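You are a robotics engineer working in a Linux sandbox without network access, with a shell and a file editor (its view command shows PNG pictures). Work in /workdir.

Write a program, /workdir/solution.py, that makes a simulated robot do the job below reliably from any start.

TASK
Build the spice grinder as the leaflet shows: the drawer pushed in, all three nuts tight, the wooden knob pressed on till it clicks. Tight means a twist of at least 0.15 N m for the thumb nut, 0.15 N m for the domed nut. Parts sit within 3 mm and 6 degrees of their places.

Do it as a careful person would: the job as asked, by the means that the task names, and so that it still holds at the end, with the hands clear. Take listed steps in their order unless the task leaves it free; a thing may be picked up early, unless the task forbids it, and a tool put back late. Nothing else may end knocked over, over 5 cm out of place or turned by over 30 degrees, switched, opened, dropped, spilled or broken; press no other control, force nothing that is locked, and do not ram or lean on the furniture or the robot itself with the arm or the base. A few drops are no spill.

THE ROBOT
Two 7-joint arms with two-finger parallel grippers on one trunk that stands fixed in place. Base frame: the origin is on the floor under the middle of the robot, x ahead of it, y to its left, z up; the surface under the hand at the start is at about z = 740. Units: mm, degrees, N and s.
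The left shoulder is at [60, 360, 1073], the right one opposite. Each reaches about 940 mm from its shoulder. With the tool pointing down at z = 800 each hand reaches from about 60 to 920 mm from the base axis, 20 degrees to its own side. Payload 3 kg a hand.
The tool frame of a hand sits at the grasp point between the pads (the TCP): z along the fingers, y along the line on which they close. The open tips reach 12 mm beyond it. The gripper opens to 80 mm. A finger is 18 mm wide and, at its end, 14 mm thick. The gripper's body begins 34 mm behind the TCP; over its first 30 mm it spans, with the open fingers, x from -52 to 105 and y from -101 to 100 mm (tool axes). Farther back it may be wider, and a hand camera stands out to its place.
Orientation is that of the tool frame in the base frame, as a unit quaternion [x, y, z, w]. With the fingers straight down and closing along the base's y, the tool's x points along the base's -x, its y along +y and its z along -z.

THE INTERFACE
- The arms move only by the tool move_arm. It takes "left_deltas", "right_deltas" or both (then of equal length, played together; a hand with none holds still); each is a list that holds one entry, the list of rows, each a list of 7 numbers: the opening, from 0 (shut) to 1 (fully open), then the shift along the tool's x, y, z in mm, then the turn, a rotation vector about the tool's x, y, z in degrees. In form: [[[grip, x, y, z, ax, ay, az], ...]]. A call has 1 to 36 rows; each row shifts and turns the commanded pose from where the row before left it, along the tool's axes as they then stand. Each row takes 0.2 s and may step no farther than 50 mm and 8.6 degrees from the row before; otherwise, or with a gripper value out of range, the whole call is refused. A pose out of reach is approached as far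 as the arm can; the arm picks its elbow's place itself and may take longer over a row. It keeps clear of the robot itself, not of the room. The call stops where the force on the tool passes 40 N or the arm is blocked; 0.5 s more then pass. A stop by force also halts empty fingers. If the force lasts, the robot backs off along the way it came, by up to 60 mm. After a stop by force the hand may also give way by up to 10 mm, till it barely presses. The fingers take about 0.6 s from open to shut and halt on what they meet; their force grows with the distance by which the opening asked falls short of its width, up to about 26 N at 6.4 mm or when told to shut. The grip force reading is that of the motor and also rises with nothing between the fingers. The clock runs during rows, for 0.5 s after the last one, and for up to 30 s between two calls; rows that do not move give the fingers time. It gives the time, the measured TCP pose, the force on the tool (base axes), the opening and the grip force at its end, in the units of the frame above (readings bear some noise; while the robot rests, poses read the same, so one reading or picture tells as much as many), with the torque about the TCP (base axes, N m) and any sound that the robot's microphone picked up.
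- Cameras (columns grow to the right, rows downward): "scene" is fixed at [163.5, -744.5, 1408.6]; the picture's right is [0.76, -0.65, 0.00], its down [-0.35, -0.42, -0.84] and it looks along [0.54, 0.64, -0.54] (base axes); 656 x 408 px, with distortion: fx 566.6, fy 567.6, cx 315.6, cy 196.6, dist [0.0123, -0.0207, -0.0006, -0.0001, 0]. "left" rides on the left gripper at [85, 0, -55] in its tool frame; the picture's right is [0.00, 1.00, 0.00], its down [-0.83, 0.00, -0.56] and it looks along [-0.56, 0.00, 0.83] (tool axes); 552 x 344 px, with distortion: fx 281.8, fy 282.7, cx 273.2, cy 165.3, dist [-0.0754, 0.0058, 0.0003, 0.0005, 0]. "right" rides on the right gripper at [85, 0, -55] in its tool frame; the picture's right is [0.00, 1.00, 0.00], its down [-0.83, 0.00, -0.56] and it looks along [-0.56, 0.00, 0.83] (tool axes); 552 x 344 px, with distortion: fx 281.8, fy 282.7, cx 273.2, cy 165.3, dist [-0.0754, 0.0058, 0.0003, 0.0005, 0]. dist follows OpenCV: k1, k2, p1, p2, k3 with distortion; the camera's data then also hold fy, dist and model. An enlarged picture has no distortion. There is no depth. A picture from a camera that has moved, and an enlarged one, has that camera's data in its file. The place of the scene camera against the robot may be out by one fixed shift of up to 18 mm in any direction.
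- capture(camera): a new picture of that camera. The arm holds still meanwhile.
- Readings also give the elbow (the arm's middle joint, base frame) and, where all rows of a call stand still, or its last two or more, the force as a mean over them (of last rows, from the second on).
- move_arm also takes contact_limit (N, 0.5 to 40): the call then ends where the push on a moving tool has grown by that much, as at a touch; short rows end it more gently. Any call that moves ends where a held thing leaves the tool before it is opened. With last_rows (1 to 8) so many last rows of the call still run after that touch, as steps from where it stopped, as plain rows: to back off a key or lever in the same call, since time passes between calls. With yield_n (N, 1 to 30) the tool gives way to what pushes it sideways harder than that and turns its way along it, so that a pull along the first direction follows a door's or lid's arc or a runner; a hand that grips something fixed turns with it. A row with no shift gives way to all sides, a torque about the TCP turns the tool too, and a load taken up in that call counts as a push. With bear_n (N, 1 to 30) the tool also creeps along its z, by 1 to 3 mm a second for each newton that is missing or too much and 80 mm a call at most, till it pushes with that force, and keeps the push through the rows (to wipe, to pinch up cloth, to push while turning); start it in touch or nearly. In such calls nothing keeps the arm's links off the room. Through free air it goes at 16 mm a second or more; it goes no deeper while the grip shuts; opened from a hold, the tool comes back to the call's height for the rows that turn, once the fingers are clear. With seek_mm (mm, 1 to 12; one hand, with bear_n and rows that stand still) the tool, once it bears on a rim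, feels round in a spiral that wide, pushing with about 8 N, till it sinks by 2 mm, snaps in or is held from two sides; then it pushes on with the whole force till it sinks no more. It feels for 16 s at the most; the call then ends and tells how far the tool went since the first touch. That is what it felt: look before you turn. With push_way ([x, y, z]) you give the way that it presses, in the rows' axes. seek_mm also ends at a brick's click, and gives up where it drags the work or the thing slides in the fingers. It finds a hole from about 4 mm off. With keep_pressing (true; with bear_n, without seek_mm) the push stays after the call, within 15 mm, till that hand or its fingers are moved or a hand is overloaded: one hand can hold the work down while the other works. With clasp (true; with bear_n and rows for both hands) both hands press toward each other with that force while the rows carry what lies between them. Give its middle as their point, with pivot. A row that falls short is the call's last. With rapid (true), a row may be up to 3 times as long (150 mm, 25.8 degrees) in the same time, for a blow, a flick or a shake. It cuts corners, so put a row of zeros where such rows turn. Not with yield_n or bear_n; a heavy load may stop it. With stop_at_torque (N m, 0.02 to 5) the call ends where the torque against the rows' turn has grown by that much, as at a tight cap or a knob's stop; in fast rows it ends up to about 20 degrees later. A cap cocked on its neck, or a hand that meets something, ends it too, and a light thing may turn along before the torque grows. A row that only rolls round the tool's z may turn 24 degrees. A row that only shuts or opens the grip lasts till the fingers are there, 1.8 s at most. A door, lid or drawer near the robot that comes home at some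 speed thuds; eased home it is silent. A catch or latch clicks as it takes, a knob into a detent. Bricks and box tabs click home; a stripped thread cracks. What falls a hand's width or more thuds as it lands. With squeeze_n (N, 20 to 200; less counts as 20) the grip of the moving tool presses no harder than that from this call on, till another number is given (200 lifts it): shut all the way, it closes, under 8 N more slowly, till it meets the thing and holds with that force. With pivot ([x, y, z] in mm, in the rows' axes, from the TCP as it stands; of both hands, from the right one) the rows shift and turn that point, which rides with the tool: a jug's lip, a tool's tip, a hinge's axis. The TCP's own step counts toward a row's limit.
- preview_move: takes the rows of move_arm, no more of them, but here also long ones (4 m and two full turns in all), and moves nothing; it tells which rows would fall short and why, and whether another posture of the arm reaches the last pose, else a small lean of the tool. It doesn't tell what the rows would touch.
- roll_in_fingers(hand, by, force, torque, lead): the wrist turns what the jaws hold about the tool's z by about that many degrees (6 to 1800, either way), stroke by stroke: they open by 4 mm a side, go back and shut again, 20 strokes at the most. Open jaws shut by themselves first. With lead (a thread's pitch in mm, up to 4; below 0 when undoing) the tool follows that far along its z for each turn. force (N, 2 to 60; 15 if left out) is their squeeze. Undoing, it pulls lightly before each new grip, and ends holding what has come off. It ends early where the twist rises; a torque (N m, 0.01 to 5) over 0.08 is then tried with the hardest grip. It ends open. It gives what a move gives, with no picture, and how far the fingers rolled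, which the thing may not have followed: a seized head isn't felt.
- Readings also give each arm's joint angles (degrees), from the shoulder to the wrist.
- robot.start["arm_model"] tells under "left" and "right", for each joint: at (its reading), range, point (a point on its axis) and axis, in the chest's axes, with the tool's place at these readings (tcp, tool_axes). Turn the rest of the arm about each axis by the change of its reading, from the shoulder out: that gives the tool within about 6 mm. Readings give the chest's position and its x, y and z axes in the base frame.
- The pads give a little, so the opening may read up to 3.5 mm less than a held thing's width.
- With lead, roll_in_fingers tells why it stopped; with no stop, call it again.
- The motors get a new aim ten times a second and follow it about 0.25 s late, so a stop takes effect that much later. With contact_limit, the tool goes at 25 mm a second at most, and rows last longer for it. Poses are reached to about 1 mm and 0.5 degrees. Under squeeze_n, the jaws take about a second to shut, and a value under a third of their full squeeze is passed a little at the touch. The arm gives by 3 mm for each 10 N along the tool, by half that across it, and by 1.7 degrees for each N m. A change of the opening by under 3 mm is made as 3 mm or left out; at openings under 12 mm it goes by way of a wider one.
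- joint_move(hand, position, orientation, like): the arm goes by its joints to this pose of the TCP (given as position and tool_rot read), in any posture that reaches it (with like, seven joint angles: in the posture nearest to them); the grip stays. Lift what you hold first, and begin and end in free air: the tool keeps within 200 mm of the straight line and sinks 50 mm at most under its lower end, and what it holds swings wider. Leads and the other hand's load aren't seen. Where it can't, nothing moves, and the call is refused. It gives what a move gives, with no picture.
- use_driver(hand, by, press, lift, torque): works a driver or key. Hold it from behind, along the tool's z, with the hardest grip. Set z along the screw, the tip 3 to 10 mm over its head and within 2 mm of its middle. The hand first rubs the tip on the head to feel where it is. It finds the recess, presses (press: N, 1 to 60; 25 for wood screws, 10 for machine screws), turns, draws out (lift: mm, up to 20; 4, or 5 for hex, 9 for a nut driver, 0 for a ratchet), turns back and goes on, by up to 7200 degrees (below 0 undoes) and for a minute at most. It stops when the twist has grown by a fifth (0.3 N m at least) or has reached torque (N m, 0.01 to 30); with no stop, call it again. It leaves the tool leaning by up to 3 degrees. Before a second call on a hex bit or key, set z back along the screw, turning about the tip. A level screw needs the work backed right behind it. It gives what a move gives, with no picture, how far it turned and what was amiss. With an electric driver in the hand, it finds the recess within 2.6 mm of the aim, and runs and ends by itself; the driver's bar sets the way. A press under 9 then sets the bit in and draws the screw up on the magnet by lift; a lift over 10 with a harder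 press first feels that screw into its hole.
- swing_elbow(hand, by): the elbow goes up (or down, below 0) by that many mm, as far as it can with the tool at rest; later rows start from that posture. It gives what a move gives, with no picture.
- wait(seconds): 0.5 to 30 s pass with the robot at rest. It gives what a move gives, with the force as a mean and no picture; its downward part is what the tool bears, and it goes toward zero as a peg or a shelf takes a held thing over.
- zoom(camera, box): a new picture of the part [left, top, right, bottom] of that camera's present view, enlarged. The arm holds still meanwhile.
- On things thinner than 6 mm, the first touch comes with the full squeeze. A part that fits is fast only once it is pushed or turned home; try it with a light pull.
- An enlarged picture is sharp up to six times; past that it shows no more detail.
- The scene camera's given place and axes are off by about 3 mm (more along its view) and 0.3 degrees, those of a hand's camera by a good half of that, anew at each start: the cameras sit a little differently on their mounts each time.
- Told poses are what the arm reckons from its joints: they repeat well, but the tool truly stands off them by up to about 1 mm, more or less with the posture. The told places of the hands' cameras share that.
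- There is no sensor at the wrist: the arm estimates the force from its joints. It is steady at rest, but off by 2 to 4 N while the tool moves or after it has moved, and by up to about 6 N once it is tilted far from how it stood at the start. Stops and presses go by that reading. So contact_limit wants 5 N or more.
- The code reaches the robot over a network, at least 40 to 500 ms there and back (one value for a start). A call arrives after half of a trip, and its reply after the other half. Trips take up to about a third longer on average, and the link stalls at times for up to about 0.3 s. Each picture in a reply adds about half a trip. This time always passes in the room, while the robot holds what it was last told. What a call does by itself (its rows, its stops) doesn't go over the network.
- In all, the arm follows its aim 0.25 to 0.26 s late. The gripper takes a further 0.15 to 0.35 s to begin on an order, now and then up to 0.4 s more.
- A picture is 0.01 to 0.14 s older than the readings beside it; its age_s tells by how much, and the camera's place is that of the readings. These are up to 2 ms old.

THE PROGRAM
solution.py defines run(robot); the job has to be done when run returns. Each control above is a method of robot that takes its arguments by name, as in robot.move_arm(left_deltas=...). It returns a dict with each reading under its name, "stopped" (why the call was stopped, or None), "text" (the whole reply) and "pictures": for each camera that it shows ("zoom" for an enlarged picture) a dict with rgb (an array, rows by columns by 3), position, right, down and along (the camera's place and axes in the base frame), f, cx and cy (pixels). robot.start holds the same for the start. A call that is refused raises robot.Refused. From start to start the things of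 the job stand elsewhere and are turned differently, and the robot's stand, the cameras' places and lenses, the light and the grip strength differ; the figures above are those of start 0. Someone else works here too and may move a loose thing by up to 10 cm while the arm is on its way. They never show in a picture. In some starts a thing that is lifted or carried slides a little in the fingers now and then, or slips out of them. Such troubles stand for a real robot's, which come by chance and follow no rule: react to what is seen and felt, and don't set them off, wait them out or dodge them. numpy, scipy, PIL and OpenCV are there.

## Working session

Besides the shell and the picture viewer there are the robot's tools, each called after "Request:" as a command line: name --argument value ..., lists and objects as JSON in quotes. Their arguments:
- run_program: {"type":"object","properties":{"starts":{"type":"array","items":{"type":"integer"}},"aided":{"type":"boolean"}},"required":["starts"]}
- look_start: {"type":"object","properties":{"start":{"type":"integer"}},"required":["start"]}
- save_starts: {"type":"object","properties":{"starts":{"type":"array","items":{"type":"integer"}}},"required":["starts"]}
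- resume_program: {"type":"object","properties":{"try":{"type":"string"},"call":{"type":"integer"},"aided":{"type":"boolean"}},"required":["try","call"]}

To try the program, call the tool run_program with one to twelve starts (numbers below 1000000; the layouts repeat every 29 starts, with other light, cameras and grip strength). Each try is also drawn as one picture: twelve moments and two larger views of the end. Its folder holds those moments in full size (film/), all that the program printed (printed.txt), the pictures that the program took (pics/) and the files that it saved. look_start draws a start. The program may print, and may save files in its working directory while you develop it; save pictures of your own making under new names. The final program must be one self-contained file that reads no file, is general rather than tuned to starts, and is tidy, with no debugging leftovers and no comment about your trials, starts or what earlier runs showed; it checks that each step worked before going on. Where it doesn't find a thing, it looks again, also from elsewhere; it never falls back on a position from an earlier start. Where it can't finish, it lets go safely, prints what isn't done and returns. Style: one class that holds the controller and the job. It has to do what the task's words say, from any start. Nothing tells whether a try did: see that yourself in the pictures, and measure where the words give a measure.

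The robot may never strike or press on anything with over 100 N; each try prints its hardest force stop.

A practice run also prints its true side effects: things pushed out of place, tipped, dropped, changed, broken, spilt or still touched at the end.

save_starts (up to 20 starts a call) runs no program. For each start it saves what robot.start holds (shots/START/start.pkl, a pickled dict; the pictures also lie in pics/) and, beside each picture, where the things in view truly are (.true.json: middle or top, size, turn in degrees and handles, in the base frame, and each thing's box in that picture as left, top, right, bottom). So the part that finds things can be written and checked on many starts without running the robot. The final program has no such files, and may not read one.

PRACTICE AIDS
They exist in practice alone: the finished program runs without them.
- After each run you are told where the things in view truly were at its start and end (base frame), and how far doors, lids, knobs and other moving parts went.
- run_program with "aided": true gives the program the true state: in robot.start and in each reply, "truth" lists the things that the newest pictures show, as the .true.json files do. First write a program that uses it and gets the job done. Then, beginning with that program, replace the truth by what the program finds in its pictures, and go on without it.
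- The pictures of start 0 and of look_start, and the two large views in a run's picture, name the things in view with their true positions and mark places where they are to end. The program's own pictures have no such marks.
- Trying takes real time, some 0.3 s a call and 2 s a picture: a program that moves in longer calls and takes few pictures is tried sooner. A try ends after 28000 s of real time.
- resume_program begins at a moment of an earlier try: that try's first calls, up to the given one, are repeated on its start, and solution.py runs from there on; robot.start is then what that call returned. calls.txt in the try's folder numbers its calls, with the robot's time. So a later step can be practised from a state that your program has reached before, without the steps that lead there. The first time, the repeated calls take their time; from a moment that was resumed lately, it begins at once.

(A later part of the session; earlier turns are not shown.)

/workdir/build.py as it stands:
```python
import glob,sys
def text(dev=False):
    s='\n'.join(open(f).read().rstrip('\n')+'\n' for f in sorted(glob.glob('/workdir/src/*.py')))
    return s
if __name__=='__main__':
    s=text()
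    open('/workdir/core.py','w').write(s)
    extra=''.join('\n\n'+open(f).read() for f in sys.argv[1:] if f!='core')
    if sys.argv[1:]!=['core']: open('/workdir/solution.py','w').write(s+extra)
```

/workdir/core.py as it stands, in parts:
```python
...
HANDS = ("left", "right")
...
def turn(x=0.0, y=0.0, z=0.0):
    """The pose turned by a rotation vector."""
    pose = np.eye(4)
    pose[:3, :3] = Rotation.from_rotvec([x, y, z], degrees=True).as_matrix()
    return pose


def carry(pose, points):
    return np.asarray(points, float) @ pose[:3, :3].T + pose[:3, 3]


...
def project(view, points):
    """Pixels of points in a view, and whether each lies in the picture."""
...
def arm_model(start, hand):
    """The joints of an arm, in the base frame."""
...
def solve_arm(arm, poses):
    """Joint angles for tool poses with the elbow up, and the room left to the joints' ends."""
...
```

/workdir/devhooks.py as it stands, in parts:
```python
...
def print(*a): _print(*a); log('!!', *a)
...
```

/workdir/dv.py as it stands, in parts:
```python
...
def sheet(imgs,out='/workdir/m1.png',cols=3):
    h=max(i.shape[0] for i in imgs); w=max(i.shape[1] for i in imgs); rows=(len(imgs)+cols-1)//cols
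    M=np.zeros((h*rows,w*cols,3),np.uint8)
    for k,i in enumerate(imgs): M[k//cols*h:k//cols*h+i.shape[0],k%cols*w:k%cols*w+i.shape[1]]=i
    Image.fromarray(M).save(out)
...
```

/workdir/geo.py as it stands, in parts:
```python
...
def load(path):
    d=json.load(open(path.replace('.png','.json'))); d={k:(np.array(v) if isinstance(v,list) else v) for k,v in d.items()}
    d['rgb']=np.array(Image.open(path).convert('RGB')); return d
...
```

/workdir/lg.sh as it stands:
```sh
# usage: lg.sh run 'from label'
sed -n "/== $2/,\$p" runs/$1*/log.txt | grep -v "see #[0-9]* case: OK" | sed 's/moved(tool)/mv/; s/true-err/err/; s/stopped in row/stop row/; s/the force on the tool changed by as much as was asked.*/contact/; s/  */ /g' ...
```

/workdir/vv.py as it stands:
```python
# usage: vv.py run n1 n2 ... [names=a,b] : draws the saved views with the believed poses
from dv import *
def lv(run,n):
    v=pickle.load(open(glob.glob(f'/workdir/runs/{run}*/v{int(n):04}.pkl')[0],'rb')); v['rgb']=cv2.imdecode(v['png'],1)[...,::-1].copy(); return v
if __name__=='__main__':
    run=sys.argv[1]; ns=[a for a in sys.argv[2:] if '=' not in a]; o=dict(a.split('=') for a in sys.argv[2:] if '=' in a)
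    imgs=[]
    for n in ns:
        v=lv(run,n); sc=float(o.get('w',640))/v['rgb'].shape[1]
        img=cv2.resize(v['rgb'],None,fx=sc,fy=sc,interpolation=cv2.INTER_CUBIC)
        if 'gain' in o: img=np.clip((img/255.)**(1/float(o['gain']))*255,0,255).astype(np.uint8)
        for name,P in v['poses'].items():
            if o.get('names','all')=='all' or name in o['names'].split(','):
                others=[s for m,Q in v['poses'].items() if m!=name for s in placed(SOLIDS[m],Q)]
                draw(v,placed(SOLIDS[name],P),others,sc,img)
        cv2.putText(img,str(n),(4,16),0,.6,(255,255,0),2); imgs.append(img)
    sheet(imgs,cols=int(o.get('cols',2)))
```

View /workdir/m1.png

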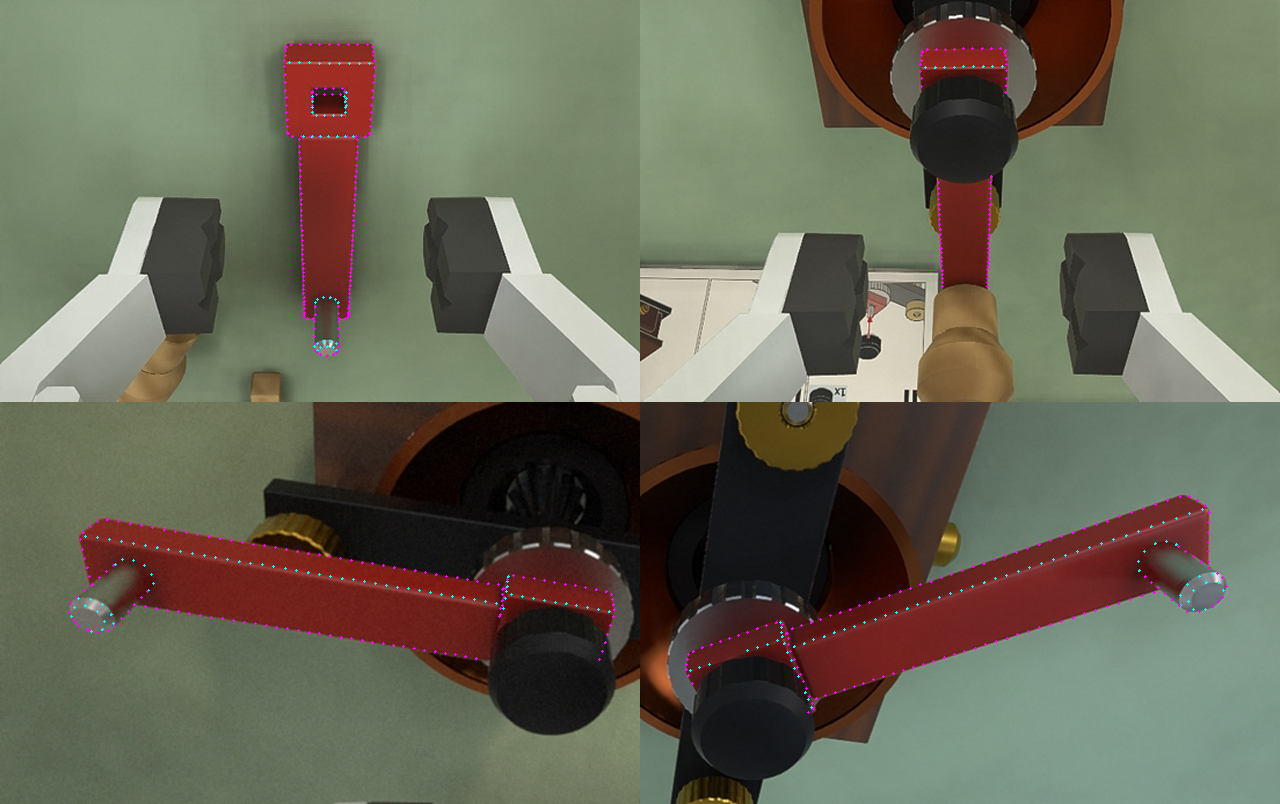

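```bash
cd /workdir; grep -h AUDIT runs/038*/log.txt | cut -c1-520; export OMP_NUM_THREADS=1; cat > t26.py <<'E'
from vv import *
imgs=[]
for r,n in (('038_start12',392),('038_start6',420),('038_start9',445),('038_start10',421)):
    v=lv(r,n); P=v['poses']['crank']; c=project(v,carry(P,[(0,0,5)]))[0][0].astype(int); R=70
    im=cv2.copyMakeBorder(v['rgb'],R,R,R,R,cv2.BORDER_CONSTANT)[c[1]:c[1]+2*R,c[0]:c[0]+2*R]
    imgs.append(np.clip((cv2.resize(im,None,fx=3,fy=3,interpolation=cv2.INTER_CUBIC)/255.)**.7*255,0,255).astype(np.uint8))
sheet(imgs,cols=4)
E
python t26.py
```

```text
AUDIT drawe [-0.3, -0.1, -1.0] t0 y0; ring [0.0, 0.0, -0.5] t0; shaft [0.2, 1.0, -0.5] t0; hoppe [-0.2, -1.0, -0.0] t0; bridg [0.0, 0.0, 3.0] t3; bushi [-124.8, 159.8, -126.5] t0; colla [149.6, 88.1, -141.5] t0; crank [63.6, 113.5, -144.5] t10 y176; thumb [120.1, 234.9, -132.0] t0; thumb [-24.7, 365.0, -132.0] t0; domed [245.5, 115.3, -160.5] t0; knob [158.4, 14.9, -162.5] t80
AUDIT drawe [0.2, 0.3, -1.0] t0 y0; ring [0.0, 0.0, -0.5] t0; hoppe [-0.1, 1.0, 0.0] t0; bridg [0.0, 0.0, 0.0] t0; colla [1.0, 0.1, -0.5] t0; crank [1.0, 0.4, -0.5] t2 y0; thumb [-0.1, 0.9, 0.0] t0; thumb [0.1, 0.1, 0.0] t0; domed [2.0, 0.1, -0.5] t2; knob [1.1, -0.2, -1.5] t2
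AUDIT drawe [0.5, 0.8, -1.0] t0 y0; ring [0.0, 0.0, -0.5] t0; shaft [0.9, 0.5, -0.5] t0; hoppe [0.9, 0.5, 0.0] t0; bridg [84.4, 330.4, -114.0] t0; bushi [170.1, -94.4, -126.5] t0; colla [196.5, 0.3, -141.5] t0; crank [74.2, 145.6, -150.5] t0 y-128; thumb [215.5, 193.9, -132.0] t0; thumb [-43.4, -221.9, -132.0] t0; domed [128.8, -7.5, -160.5] t0; knob [220.8, -78.1, -162.5] t80
AUDIT drawe [-1.2, 0.1, -1.0] t0 y0; ring [-0.6, -0.8, -0.5] t0; shaft [0.0, 0.0, 0.5] t2; hoppe [0.1, -1.4, 0.0] t0; bridg [-0.8, 0.6, 0.0] t0; colla [0.8, -0.6, -0.5] t0; crank [0.7, 1.1, -0.5] t2 y2; thumb [-0.4, 0.0, 0.0] t0; thumb [-1.0, -0.2, 0.0] t0; domed [1.4, 0.1, -0.5] t2; knob [-0.0, 3.1, -0.5] t2
AUDIT drawe [0.3, -0.2, -1.0] t0 y0; ring [0.0, 0.0, -0.5] t0; shaft [0.9, -0.3, 0.5] t2; hoppe [0.6, -1.3, 0.0] t0; bridg [0.9, -0.3, 0.0] t0; bushi [1.9, -0.7, 0.5] t0; colla [1.9, -0.7, 0.5] t0; crank [1.5, -0.6, -0.5] t2 y0; thumb [0.5, 0.4, 0.0] t0; thumb [0.4, -0.7, 0.0] t0; domed [2.8, -1.0, -0.5] t2; knob [1.1, -1.2, -1.5] t2
AUDIT drawe [-0.2, 0.3, -1.0] t0 y0; ring [0.0, 0.0, -0.5] t0; shaft [-0.1, -1.0, -0.5] t0; hoppe [-1.0, 0.1, 0.0] t0; bridg [-0.9, 1.1, 6.0] t0; bushi [-51.5, -236.6, -126.5] t0; colla [334.0, -141.7, -141.5] t0; crank [470.0, -90.0, -150.5] t0 y-144; thumb [126.8, -180.0, -132.0] t0; thumb [172.2, 35.9, -132.0] t0; domed [97.5, -126.3, -160.5] t0; knob [144.3, -249.6, -162.5] t80
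AUDIT drawe [-0.3, -0.2, -1.0] t0 y0; ring [-1.4, -0.3, -0.5] t0; shaft [-0.5, -0.8, 0.5] t2; hoppe [-0.5, -0.8, 0.0] t0; bridg [-0.5, -0.8, 0.0] t0; colla [0.3, -1.4, 0.5] t0; crank [-4.1, -21.2, -0.5] t2 y-27; thumb [0.6, 0.4, 0.0] t0; thumb [0.2, -0.9, 0.0] t0; domed [2.5, -1.6, -0.5] t2; knob [-1.2, -2.8, -158.5] t0
AUDIT drawe [-0.2, 0.3, -1.0] t0 y0; ring [-0.8, -0.6, -0.5] t0; shaft [-0.0, 0.0, 0.5] t2; hoppe [-0.8, -0.6, 0.0] t0; bridg [-0.0, 0.0, 0.0] t0; colla [0.6, -0.8, 0.5] t0; crank [1.0, 1.7, -0.5] t2 y2; thumb [-0.4, -0.0, 0.0] t0; thumb [-0.3, -0.6, 0.0] t0; domed [2.2, 0.5, -0.5] t2; knob [0.6, 2.6, -1.5] t2
AUDIT drawe [0.7, 1.1, -1.0] t0 y0; ring [-1.0, -0.2, -0.5] t0; shaft [0.0, 0.0, 0.5] t2; hoppe [-0.8, -1.2, 0.0] t0; bridg [0.0, 0.0, 0.0] t0; colla [1.0, 0.2, -0.5] t0; crank [0.4, 1.7, -0.5] t2 y1; thumb [-0.2, 0.4, 0.0] t0; thumb [-0.0, 0.6, 0.0] t0; domed [2.0, 0.3, -0.5] t2; knob [-0.1, 2.7, -1.5] t2
AUDIT drawe [0.4, 0.5, -1.0] t0 y0; ring [-1.2, -0.7, -0.5] t0; hoppe [-0.3, -1.0, 0.0] t0; bridg [-0.3, -1.0, 0.0] t0; bushi [1.0, -0.3, -0.5] t0; colla [1.0, -0.3, -0.5] t0; crank [1.3, -0.8, -1.5] t3 y0; thumb [0.2, 0.4, 0.0] t0; thumb [-0.2, -0.4, 0.0] t0; domed [2.9, -0.8, -0.5] t3; knob [1.0, -0.6, -2.5] t3
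```

View /workdir/m1.png

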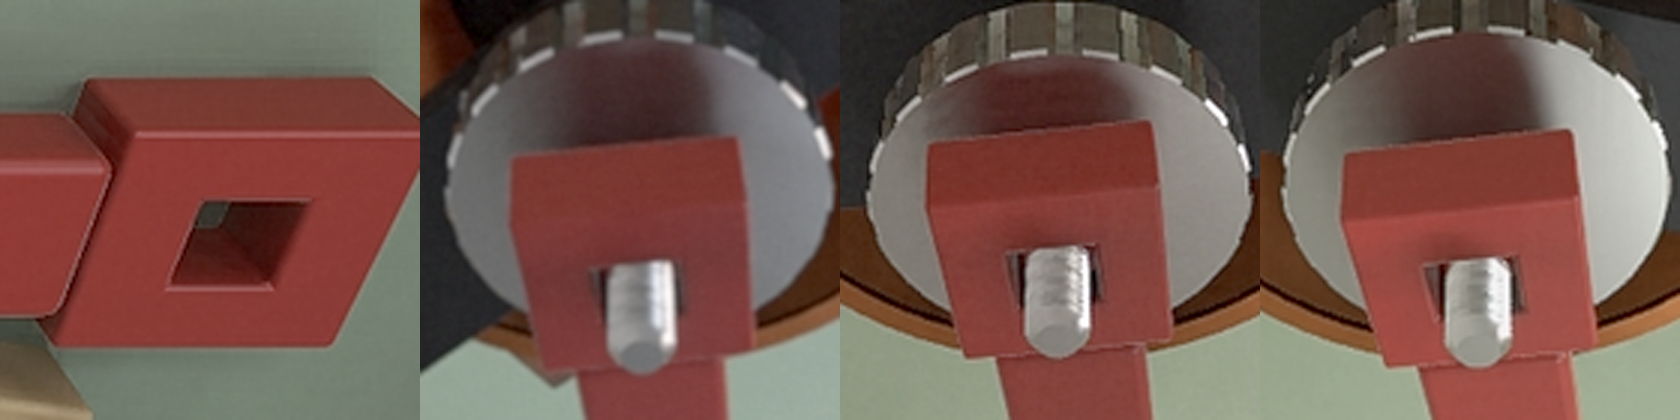

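```bash
cd /workdir; sh lg.sh 038_start0 "shaft" 210 | head -24; echo; sh lg.sh 038_start8 "drawer" 210 | head -40; grep -n "left the tool\|slipped" runs/038*/log.txt | cut -c1-220
```

```text
== shaft (call 116, 194 s, real 255)
 pick shaft left at [742. 229. 815.] heading -0 lean [0. 0. 0.]
 see #120 shaft: OK q0.45 c0.48 [742.83 229.39 739.45] y0.00 t0.15 mv [-0.35 0.85 0.55] [ 0.13 -0.06 -0.01] err [-0.22 0.51 -0.05] yaw -116.0 tilt 0
 #124 203s l {'contact_limit': 10} p[742.4, 228.5, 815.4] F[0.4, -1.4, 1.9] gap 27.9 
 gap 7.0
 see #131 shaft: FAIL q0.15 c0.24 [660.68 -0.72 897.88] y-3.32 t2.16 mv [-2.89 0.08 0.2 ] [ 0.21 -2.53 0.01] err [ 3.84 -1.11 18.35] yaw -93.0 tilt 6
 see #135 shaft: FAIL q0.22 c0.28 [668.68 -3.03 850.27] y-3.77 t5.77 mv [-7.46 0.38 -1.29] [-0.1 -5.17 0.01] err [ 7.55 -1.39 19.51] yaw -94.0 tilt 7
 #137 217s l {} p[661.1, -2.6, 920.7] F[-0.7, 0.7, -0.2] gap 7.0 stop row 1 (left hand): the force on the tool passed its limit at 50 N (the readings 
 #140 220s l {'contact_limit': 6} p[658.0, -1.3, 902.7] F[0.9, 0.3, -1.0] gap 7.0 stop row 5 (left hand): contact
 #141 237s l {'bear_n': 9, 'seek_mm': 4} p[658.9, -1.3, 902.6] F[-2.0, 0.1, 7.6] gap 7.0 the left tool went since the first touch: [1.0, 0.2, -0.2]
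 see #142 shaft: OK q0.53 c0.29 [654.54 -1.08 825.36] y-4.00 t4.62 mv [ 4.37 -0.09 2.24] [ 0.1 4.62 -0.02] err [ 0.68 -0.28 15.69] yaw -94.0 tilt 1
 see #146 shaft: OK q0.56 c0.34 [657.06 -0.49 839.44] y-3.77 t0.48 mv [-0.5 -0.11 0.85] [ 0.13 -0.71 -0.01] err [-0.32 0.71 13.94] yaw -94.0 tilt 4
 #151 244s l {'contact_limit': 6} p[656.4, -1.6, 903.0] F[0.1, 0.5, 1.3] gap 7.0 stop row 6 (left hand): contact
 #152 261s l {'bear_n': 9, 'seek_mm': 4} p[657.0, -0.7, 902.8] F[0.4, -0.3, 6.9] gap 7.0 the left tool went since the first touch: [0.0, 0.9, -0.1]
 see #153 shaft: OK q0.53 c0.34 [655.98 -1.54 824.22] y-3.43 t2.35 mv [ 2.45 -0.23 0.25] [ 0.21 2.21 -0.02] err [ 1.01 0.05 14.67] yaw -94.0 tilt 1
 see #157 shaft: OK q0.55 c0.41 [657.09 -0.87 838.27] y-3.86 t0.25 mv [ 0.08 -0.18 1.36] [ 0.12 -0.42 -0.01] err [-0.12 0.16 12.77] yaw -94.0 tilt 3
 #159 267s l {'contact_limit': 6} p[656.6, -0.9, 903.0] F[0.4, -0.2, 1.0] gap 7.0 stop row 6 (left hand): contact
 #160 284s l {'bear_n': 9, 'seek_mm': 4} p[657.8, -1.5, 903.0] F[-1.1, 0.4, 6.3] gap 7.0 the left tool went since the first touch: [0.7, 0.0, -0.2]
 see #161 shaft: OK q0.48 c0.34 [658.68 -1.78 822.1 ] y-3.64 t0.63 mv [ 0.62 -0.03 0.9 ] [ 0.17 0.36 -0.02] err [ 1.11 -0.41 12.6 ] yaw -94.0 tilt 0
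!! shaft: the shaft does not go on
== RECOVER (call 162, 286 s, real 338)
 put down [480. 0. 740.] y0.00 t0.00
 see #165 shaft: FAIL q0.30 c0.41 [478.25 0.53 758.77] y0.09 t2.05 mv [ 1.4 0.32 -0.81] [-0.35 1.73 0.05] err [ 1. -0.05 12.24] yaw -90.0 tilt 1
 #167 293s l {'contact_limit': 6} p[479.0, -0.3, 833.3] F[0.0, 0.1, 1.3] gap 7.0 stop row 3 (left hand): contact

== drawer (call 71, 140 s, real 225)
 #73 152s r {'position': [450.0, -520.0, 1160.0], 'orientation': [0.0, 1.0, 0.0, 6.123233995736766e-17], 'like': [-24.766841193625872, -24.91687827710181, 2.084840059064939, 131.00339035554416, 0.91653209459381
 pick drawer left at [710. 483. 776.] heading -15 lean [-0. 0. -0.]
 see #79 drawer: OK q0.69 c0.65 [720.17 440.03 739.06] y-104.78 t0.48 mv [0.78 0.05 0.94] [-0.13 0.46 -0.07] err [ 0.33 0.94 -0.58] yaw -105.0 tilt 0
 #82 168s l {'contact_limit': 10} p[708.8, 483.0, 776.0] F[-0.4, 0.2, -0.9] gap 21.8 
 gap 4.5
 see #86 drawer: OK q0.58 c0.58 [476.93 64.5 760.6 ] y-99.95 t1.10 mv [0.1 0.38 1.23] [-0.44 1.12 0.08] err [ 1.29 0.26 -1.04] yaw -100.0 tilt 0
 #88 183s l {'contact_limit': 6} p[517.7, 96.3, 791.3] F[0.6, 0.6, -1.0] gap 4.5 stop row 14 (left hand): contact
 see #90 drawer: FAIL q0.28 c0.41 [485.5 63.67 752.99] y-99.46 t0.51 mv [-0.08 0.3 0.56] [-0.32 -0.1 -0.25] err [10.46 -1.52 5.35] yaw -100.0 tilt 9
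 #92 189s l {'contact_limit': 6} p[500.0, 99.3, 790.0] F[0.8, 0.7, -2.5] gap 4.5 stop row 9 (left hand): contact
 see #94 drawer: FAIL q0.25 c0.39 [485.26 62.32 753.46] y-99.65 t0.21 mv [-0.2 0.18 0.62] [-0.12 -0.57 -0.06] err [10.19 -0.64 4.82] yaw -100.0 tilt 9
 #98 196s l {'contact_limit': 6} p[500.2, 99.8, 790.3] F[-0.9, 1.3, -1.9] gap 4.5 stop row 10 (left hand): contact
 see #100 drawer: FAIL q0.27 c0.41 [485.25 60.7 753.63] y-99.56 t0.44 mv [0.5 0.26 0.63] [-0.14 0.55 -0.15] err [ 9.33 -0.45 4.99] yaw -100.0 tilt 10
 #105 204s l {'contact_limit': 6} p[500.7, 100.4, 789.8] F[-1.0, 0.4, -1.7] gap 4.5 stop row 10 (left hand): contact
 see #107 drawer: FAIL q0.28 c0.39 [485.51 63.41 754.44] y-99.19 t1.10 mv [-0.09 0.37 -0.08] [-0.43 -0.96 -0.04] err [10.09 -0.68 4.79] yaw -99.0 tilt 9
 #112 212s l {'contact_limit': 6} p[501.1, 100.0, 791.1] F[-0.4, 0.7, -2.7] gap 4.5 stop row 10 (left hand): contact
 see #114 drawer: FAIL q0.28 c0.41 [485.1 62.21 755.3 ] y-99.66 t1.08 mv [-0.15 0.2 0.36] [-0.15 -1.44 0.08] err [ 9.69 -0.67 4.66] yaw -100.0 tilt 10
 #117 218s l {'contact_limit': 6} p[502.2, 99.7, 789.3] F[-1.5, 0.9, -2.6] gap 4.5 stop row 10 (left hand): contact
!! drawer: the drawer does not go in
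== RECOVER (call 118, 220 s, real 272)
 put down [720.86 439.77 740. ] y-105.00 t0.00
 see #122 drawer: FAIL q0.28 c0.37 [720.93 439.75 757.75] y-104.95 t1.13 mv [0.15 0.16 0.65] [-0.11 -1.14 -0.05] err [ 8.49 -1.22 4.11] yaw -105.0 tilt 10
 #124 232s l {'contact_limit': 6} p[709.8, 483.6, 788.2] F[0.5, -0.1, -1.3] gap 4.5 stop row 3 (left hand): contact
 survey {'leafle': (961.0, -363.0, -92), 'case': (621.0, 39.0, -100), 'drawer': (725.0, 438.0, -105), 'hopper': (572.0, 299.0, 0), 'bridge': (772.0, -235.0, 74), 'rest': (746.0, -227.0, 73), 'crank': (439.0, -1
== RECOVERED (call 139, 250 s, real 299)
 pick drawer left at [714. 481. 776.] heading -15 lean [ 0. -0. 0.]
 see #146 drawer: OK q0.38 c0.64 [719.63 439.77 739.01] y-104.50 t0.09 mv [5.26 0.72 0.97] [-0.09 -0.01 -0.92] err [ 9.62 -1.27 -0.63] yaw -105.0 tilt 0
 #148 267s l {'contact_limit': 10} p[707.4, 483.2, 776.5] F[0.9, 0.9, -1.0] gap 22.5 
 gap 4.5
 see #153 drawer: OK q0.37 c0.62 [477.01 64.72 762.48] y-100.31 t2.95 mv [2.71 0.19 0.78] [-0.15 -2.59 0.1 ] err [ 5.88 -1.06 -1.19] yaw -100.0 tilt 0
 #156 282s l {'contact_limit': 6} p[491.6, 101.8, 792.0] F[-1.6, 0.5, -1.7] gap 4.5 stop row 5 (left hand): contact
 see #158 drawer: OK q0.64 c0.58 [480.39 63.04 754.65] y-100.27 t3.52 mv [ 6.13 -0.06 0.04] [0.06 3.48 0.41] err [ 1.75 -0.1 -2.03] yaw -100.0 tilt 3
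 #160 288s l {'contact_limit': 6} p[553.1, 90.9, 790.3] F[-2.5, -2.7, -1.3] gap 4.5 
== push (call 162, 291 s, real 322)
 see #165 drawer: OK q0.69 c0.64 [560.35 50.47 753.24] y-100.00 t0.46 mv [ 0.04 0.53 -0.24] [0.02 0.34 0.01] err [ 1.52 0.4 -0.4 ] yaw -100.0 tilt 0
 sighted drawer True [ -0.79 -61.94 14.92] y0.07 t0.55
 #167 297s l {'contact_limit': 10} p[471.5, 67.0, 782.9] F[-0.6, 0.4, -3.3] gap 0.0 
 #172 306s l {'contact_limit': 8} p[529.2, 53.9, 781.9] F[0.0, 0.5, -1.3] gap 0.0 stop row 21 (left hand): contact
 see #176 drawer: OK q0.68 c0.67 [599.78 42.62 754.35] y-100.05 t1.05 mv [-0.38 -0.58 -1.61] [ 0. 1.16 -0.08] err [0.19 0.55 0.71] yaw -100.0 tilt 0
 sighted drawer True [ 0.59 -21.91 16.1 ] y0.09 t1.16
runs/038_start8/log.txt:74:   #185 324s l {} p[740.5, 379.6, 785.1] F[0.1, 0.8, -1.5] gap 26.5 stopped in row 10 (left hand): the held thing left the tool; the commanded pose is now the 
runs/038_start8/log.txt:77:!! ring: the ring slipped out of the fingers
runs/038_start9/log.txt:48:   #111 222s r {} p[498.8, 0.5, 824.8] F[-0.5, -0.2, -1.4] gap 28.6 stopped in row 5 (right hand): the held thing left the tool; the commanded pose is now the 
runs/038_start9/log.txt:51:!! ring: the ring slipped out of the fingers
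runs/038_start9/log.txt:219:   #478 1010s r {} p[721.5, -137.9, 843.4] F[-0.6, 1.1, -1.5] gap 0.0 stopped in row 5 (right hand): the held thing left the tool; the commanded pose is now the 
runs/038_start9/log.txt:220:!! domed nut: the domed nut slipped out of the fingers
```

```bash
cd /workdir; sh lg.sh 038_start5 "tighten domed" 190 | sed -n 91,175p
```

```text
 pick knob left at [740. 0. 769.] heading -0 lean [ 0. 0. -0.]
 #665 1579s r {'position': [450.0, -520.0, 1160.0], 'orientation': [0.0, 1.0, 0.0, 6.123233995736766e-17], 'like': [-21.692436653087288, -24.976548625292104, -0.5903332465462618, 131.2086427
 see #669 knob: OK q0.57 c0.77 [741.94 0.86 740.95] y89.72 t0.11 mv [-1.58 0.87 -0.95] [ 0.07 -0.08 -0. ] err [1.92 0.88 1.45] yaw 123.0 tilt 0
 #671 1590s l {'contact_limit': 10} p[741.3, 1.3, 768.7] F[2.7, 2.8, 0.0] gap 45.5 
 gap 28.6
 see #678 knob: OK q0.69 c0.74 [606.32 22.41 923.39] y91.03 t0.35 mv [ 0.38 0.02 -0.89] [ 0.11 0.06 -0. ] err [ 1.34 0.52 -0.11] yaw 125.0 tilt 0
 see #678 crank: FAIL q0.12 c0.26 [559.68 100.91 887.91] y-59.35 t0.34 mv [ 0.25 -0.12 1.54] [-0. 0.02 0.04] err [20.19 8.04 -1.77] yaw -84.0 tilt 2
 #682 1605s l {'contact_limit': 6} p[606.0, 24.1, 924.0] F[1.5, 1.6, 0.5] gap 28.6 
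 #683 1606s l {} p[605.8, 24.1, 924.0] F[1.8, 1.5, 0.7] gap 37.7 heard: thud
 see #686 knob: FAIL q0.04 c0.00 [605.5 24.31 899.13] y91.10 t0.12 mv [0.08 0.05 0.27] [-0.02 -0.07 0. ] err [ 1.5 0.27 159.63] yaw 125.0 tilt 0
 sighted knob False [ 89.04 -1.63 160.46] y148.31 t0.00
!! knob: the knob is not seated
== RECOVER (call 686, 1608 s, real 1229)
 see #704 knob: OK q0.62 c0.70 [604.28 23.94 742.76] y0.03 t0.42 mv [-0.46 0.84 -2.75] [-0.26 -0.33 -0.03] err [ 0.17 -0.15 3.26] yaw 125.0 tilt 0
 see #704 knob: OK q0.63 c0.69 [604.28 23.92 742.86] y0.03 t0.52 mv [-0.01 -0.01 -2.86] [-0.33 -0.4 -0. ] err [ 0.15 -0.18 3.36] yaw 125.0 tilt 0
 survey {'leafle': (945.0, -283.0, -75), 'case': (559.0, 99.0, -57), 'rest': (712.0, -141.0, 99), 'knob': (604.0, 24.0, 0)}
== RECOVERED (call 704, 1640 s, real 1251)
!! knob: the knob is out of reach
== RECOVER (call 704, 1640 s, real 1251)
 #707 1648s l {} p[529.4, -107.3, 974.8] F[1.3, 1.7, 0.8] gap 79.8 left hand out of reach, approached as far as the arm can: row 4 (row 4: joint 7 at its end (1 is at the shoulder); short by
 #708 1649s l {} p[528.9, -107.5, 997.1] F[1.1, 1.1, -0.9] gap 79.8 left hand out of reach, approached as far as the arm can: row 2 (row 2: joint 7 at its end (1 is at the shoulder); short b
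!! knob: the left hand was stopped on its way
== RECOVER (call 708, 1649 s, real 1253)
 #709 1650s l {} p[528.9, -107.6, 997.0] F[1.1, 1.1, -0.9] gap 79.8 left hand out of reach, approached as far as the arm can: row 1 (row 1: joint 7 at its end (1 is at the shoulder); short b
 #710 1650s l {} p[528.9, -107.6, 997.0] F[1.1, 1.3, -0.9] gap 79.8 left hand out of reach, approached as far as the arm can: row 1 (row 1: joint 7 at its end (1 is at the shoulder); short b
 #711 1651s l {} p[528.9, -107.6, 997.0] F[1.2, 1.3, -0.9] gap 79.8 left hand out of reach, approached as far as the arm can: row 1 (row 1: joint 7 at its end (1 is at the shoulder); short b
 #712 1653s l {} p[528.5, -105.9, 1020.2] F[0.5, 0.9, -0.2] gap 79.8 left hand out of reach, approached as far as the arm can: row 2 (row 2: joint 7 at its end (1 is at the shoulder); short 
!! knob: the left hand was stopped on its way
== RECOVER (call 712, 1653 s, real 1254)
 #713 1654s l {} p[528.5, -105.8, 1020.1] F[0.6, 0.7, -0.1] gap 79.8 left hand out of reach, approached as far as the arm can: row 1 (row 1: joint 7 at its end (1 is at the shoulder); short 
 #714 1654s l {} p[528.5, -105.8, 1020.0] F[0.8, 0.8, 0.0] gap 79.8 left hand out of reach, approached as far as the arm can: row 1 (row 1: joint 7 at its end (1 is at the shoulder); short b
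 #715 1655s l {} p[528.5, -105.8, 1020.0] F[0.8, 0.6, -0.1] gap 79.8 left hand out of reach, approached as far as the arm can: row 1 (row 1: joint 7 at its end (1 is at the shoulder); short 
 #716 1656s l {} p[528.5, -105.8, 1020.0] F[0.7, 0.6, 0.0] gap 79.8 left hand out of reach, approached as far as the arm can: row 1 (row 1: joint 7 at its end (1 is at the shoulder); short b
!! knob: the left hand was stopped on its way
== RECOVER (call 716, 1656 s, real 1256)
 #717 1657s l {} p[528.5, -105.8, 1020.0] F[0.7, 0.6, -0.1] gap 79.8 left hand out of reach, approached as far as the arm can: row 1 (row 1: joint 7 at its end (1 is at the shoulder); short 
 #718 1658s l {} p[528.5, -105.8, 1020.0] F[0.8, 0.7, -0.1] gap 79.8 left hand out of reach, approached as far as the arm can: row 1 (row 1: joint 7 at its end (1 is at the shoulder); short 
 #719 1659s l {} p[528.5, -105.8, 1020.0] F[0.8, 0.8, -0.2] gap 79.8 left hand out of reach, approached as far as the arm can: row 1 (row 1: joint 7 at its end (1 is at the shoulder); short 
 #720 1660s l {} p[528.5, -105.8, 1020.0] F[0.8, 0.8, 0.0] gap 79.8 left hand out of reach, approached as far as the arm can: row 1 (row 1: joint 7 at its end (1 is at the shoulder); short b
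!! knob: the left hand was stopped on its way
AUDIT drawe [-0.3, -0.2, -1.0] t0 y0; ring [-1.4, -0.3, -0.5] t0; shaft [-0.5, -0.8, 0.5] t2; hoppe [-0.5, -0.8, 0.0] t0; bridg [-0.5, -0.8, 0.0] t0; colla [0.3, -1.4, 0.5] t0; crank [-4.1, 
```

```bash
cd /workdir; grep -n "#70[5-9]\|#71[0-3]" runs/038_start5/log.txt | cut -c1-420; tail -22 runs/038_start5/calls.txt | cut -c1-220; python - <<'E'
import pickle
for n in (704,708,712):
    s=pickle.load(open(f'/workdir/runs/038_start5/state{n:04}.pkl','rb')); r=s['reading']
    print(n,r['left_position'],r['left_tool_rot'],r['left_joint angles'],r['left_elbow']); 
print(r['text'][:900]); print(s['arms']['left']['range'])
E
```

```text
343:   #707 1648s l {} p[529.4, -107.3, 974.8] F[1.3, 1.7, 0.8] gap 79.8  left hand out of reach, approached as far as the arm can: row 4 (row 4: joint 7 at its end (1 is at the shoulder); short by 0.0 mm and 5.0 degrees)
344:   #708 1649s l {} p[528.9, -107.5, 997.1] F[1.1, 1.1, -0.9] gap 79.8  left hand out of reach, approached as far as the arm can: row 2 (row 2: joint 7 at its end (1 is at the shoulder); short by 23.0 mm and 0.0 degrees)
347:   #709 1650s l {} p[528.9, -107.6, 997.0] F[1.1, 1.1, -0.9] gap 79.8  left hand out of reach, approached as far as the arm can: row 1 (row 1: joint 7 at its end (1 is at the shoulder); short by 0.0 mm and 6.0 degrees)
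348:   #710 1650s l {} p[528.9, -107.6, 997.0] F[1.1, 1.3, -0.9] gap 79.8  left hand out of reach, approached as far as the arm can: row 1 (row 1: joint 7 at its end (1 is at the shoulder); short by 0.0 mm and 6.0 degrees)
349:   #711 1651s l {} p[528.9, -107.6, 997.0] F[1.2, 1.3, -0.9] gap 79.8  left hand out of reach, approached as far as the arm can: row 1 (row 1: joint 7 at its end (1 is at the shoulder); short by 0.0 mm and 6.0 degrees)
350:   #712 1653s l {} p[528.5, -105.9, 1020.2] F[0.5, 0.9, -0.2] gap 79.8  left hand out of reach, approached as far as the arm can: row 2 (row 2: joint 7 at its end (1 is at the shoulder); short by 13.0 mm and 7.0 degrees)
353:   #713 1654s l {} p[528.5, -105.8, 1020.1] F[0.6, 0.7, -0.1] gap 79.8  left hand out of reach, approached as far as the arm can: row 1 (row 1: joint 7 at its end (1 is at the shoulder); short by 0.0 mm and 6.0 degrees)
700 1635.1 s move_arm
701 1637.2 s move_arm
702 1637.4 s zoom
703 1640.1 s move_arm
704 1640.3 s zoom
705 1644.2 s move_arm
706 1645.9 s move_arm
707 1647.5 s move_arm
708 1648.7 s move_arm
709 1649.6 s move_arm
710 1650.5 s move_arm
711 1651.4 s move_arm
712 1652.6 s move_arm
713 1653.5 s move_arm
714 1654.4 s move_arm
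715 1655.3 s move_arm
716 1656.2 s move_arm
717 1657.1 s move_arm
718 1658.0 s move_arm
719 1658.9 s move_arm
720 1659.8 s move_arm
721 1660.1 s capture
704 [529.8, -106.7, 975.7] [-0.505, 0.863, 0.001, 0.0] [46.4, 25.0, -1.9, 98.4, 1.0, 56.7, 104.8] [205.0, 211.1, 1325.0]
708 [528.9, -107.5, 997.1] [0.823, -0.568, -0.002, 0.0] [99.5, 88.7, -105.1, 91.3, 88.2, 105.3, 118.6] [87.1, 36.2, 1102.0]
712 [528.5, -105.9, 1020.2] [0.823, -0.568, -0.001, 0.0] [97.3, 91.7, -110.9, 90.2, 91.7, 110.9, 118.6] [96.0, 36.2, 1093.1]
clock: 1652.6
left_position: [528.5, -105.9, 1020.2]
left_tool_rot: [0.823, -0.568, -0.001, 0.0]
left_wrist_force: [0.5, 0.9, -0.2]
left_wrist_torque: [-0.08, 0.38, -0.15]
left_finger_gap: 79.8
left_finger_force: 0.0
left_joint angles: [97.3, 91.7, -110.9, 90.2, 91.7, 110.9, 118.6]
left_elbow: [96.0, 36.2, 1093.1]
left hand out of reach, approached as far as the arm can: row 2 (row 2: joint 7 at its end (1 is at the shoulder); short by 13.0 mm and 7.0 degrees)
right_position: [451.1, -519.8, 1159.7]
right_tool_rot: [-0.001, 1.0, 0.0, -0.003]
right_wrist_force: [0.0, -1.6, -0.1]
right_wrist_torque: [0.19, 0.18, -0.13]
right_finger_gap: 80.1
right_finger_force: 0.0
right_joint angles: [-25.8, -24.6, 3.1, 130.7, 1.3, 74.2, -23.5]
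right_elbow: [11.0, -331.2, 1395.0]
left joints allow a turn about the tool's z of: [320.0, 0.0]
chest position: [0.3, 0.0, 1073.1]
chest axes: [[1.0, 0.0, 0.0], [
[[-164.  164.]
 [ -99.   99.]
 [-164.  164.]
 [   6.  174.]
 [-164.  164.]
 [ -33.  179.]
 [-209.  119.]]
```

```bash
cd /workdir; export OMP_NUM_THREADS=1; python - <<'E'
from dv import *
st=pickle.load(open('shots/0/start.pkl','rb'))
for h in HANDS:
    a=arm_model(st,h); print(h,a['axis'][6],a['tool'][:3,2],a['at'],a['range'][6])
    for z in (-30,0,30):
        print(z, solve_arm(a,[a['tool']@turn(z=z)])[0])
E
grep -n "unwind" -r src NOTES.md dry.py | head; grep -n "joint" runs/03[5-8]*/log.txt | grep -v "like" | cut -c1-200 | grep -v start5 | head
```

```text
left [ 0. -0.  1.] [-0.  0. -1.] [  8.73 -10.04   5.83 138.34   1.27  51.71  13.71] [-209.  119.]
-30 [[  8.73 -10.04   5.83 138.34   1.27  51.71  43.71]]
0 [[  8.73 -10.04   5.83 138.34   1.27  51.71  13.71]]
30 [[  8.73 -10.04   5.83 138.34   1.27  51.71 -16.29]]
right [-0.  0. -1.] [-0.  0. -1.] [  4.63  -9.37   4.66 124.42   0.89  64.97   9.07] [-209.  119.]
-30 [[  4.63  -9.37   4.66 124.42   0.89  64.97 -20.93]]
0 [[  4.63  -9.37   4.66 124.42   0.89  64.97   9.07]]
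30 [[  4.63  -9.37   4.66 124.42   0.89  64.97  39.07]]
src/70_job.py:456:    def unwind(self, hand, room):
src/70_job.py:473:        self.unwind(hand, 85)
src/70_job.py:617:            self.unwind(hand, 25)
dry.py:32:    def unwind(s,*a): pass
runs/035_start0/log.txt:116:   #238 464s r {} p[601.0, -12.6, 890.0] F[2.3, 0.5, 0.1] gap 34.8  right hand out of reach, approached as far as the arm can: row 7 (row 7: joint 7 at its end (1 is at the
runs/035_start0/log.txt:122:   #242 467s r {} p[600.3, -12.5, 975.0] F[3.0, 0.2, 0.0] gap 34.8  right hand out of reach, approached as far as the arm can: row 2 (row 2: joint 7 at its end (1 is at the
runs/035_start0/log.txt:125:   #245 474s r {} p[599.6, -10.7, 1007.6] F[1.6, 0.5, 1.2] gap 80.0  right hand out of reach, approached as far as the arm can: row 2 (row 2: joint 7 at its end (1 is at th
runs/035_start0/log.txt:128:   #248 480s r {} p[599.2, -11.0, 1019.9] F[2.4, -0.2, 0.5] gap 80.0  right hand out of reach, approached as far as the arm can: row 2 (row 2: joint 7 at its end (1 is at t
runs/035_start0/log.txt:131:   #251 485s r {} p[599.3, -11.1, 1020.0] F[3.8, 0.4, 0.4] gap 80.0  right hand out of reach, approached as far as the arm can: row 2 (row 2: joint 7 at its end (1 is at th
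runs/035_start0/log.txt:134:   #254 490s r {} p[599.3, -11.0, 1020.0] F[3.8, 1.2, 0.6] gap 80.0  right hand out of reach, approached as far as the arm can: row 1 (row 1: joint 7 at its end (1 is at th
runs/035_start0/log.txt:137:   #257 495s r {} p[599.3, -11.0, 1020.0] F[3.7, 1.3, 0.6] gap 80.0  right hand out of reach, approached as far as the arm can: row 1 (row 1: joint 7 at its end (1 is at th
runs/035_start0/log.txt:140:   #260 501s r {} p[599.3, -11.0, 1020.0] F[3.8, 1.2, 0.7] gap 80.0  right hand out of reach, approached as far as the arm can: row 1 (row 1: joint 7 at its end (1 is at th
runs/035_start0/log.txt:143:   #263 506s r {} p[599.3, -11.0, 1020.0] F[3.8, 1.0, 0.9] gap 80.0  right hand out of reach, approached as far as the arm can: row 1 (row 1: joint 7 at its end (1 is at th
runs/035_start4/log.txt:108:   #205 482s r {} p[685.0, -5.8, 884.2] F[-2.0, -0.3, 0.5] gap 36.6  right hand out of reach, approached as far as the arm can: row 8 (row 8: joint 7 at its end (1 is at th
```

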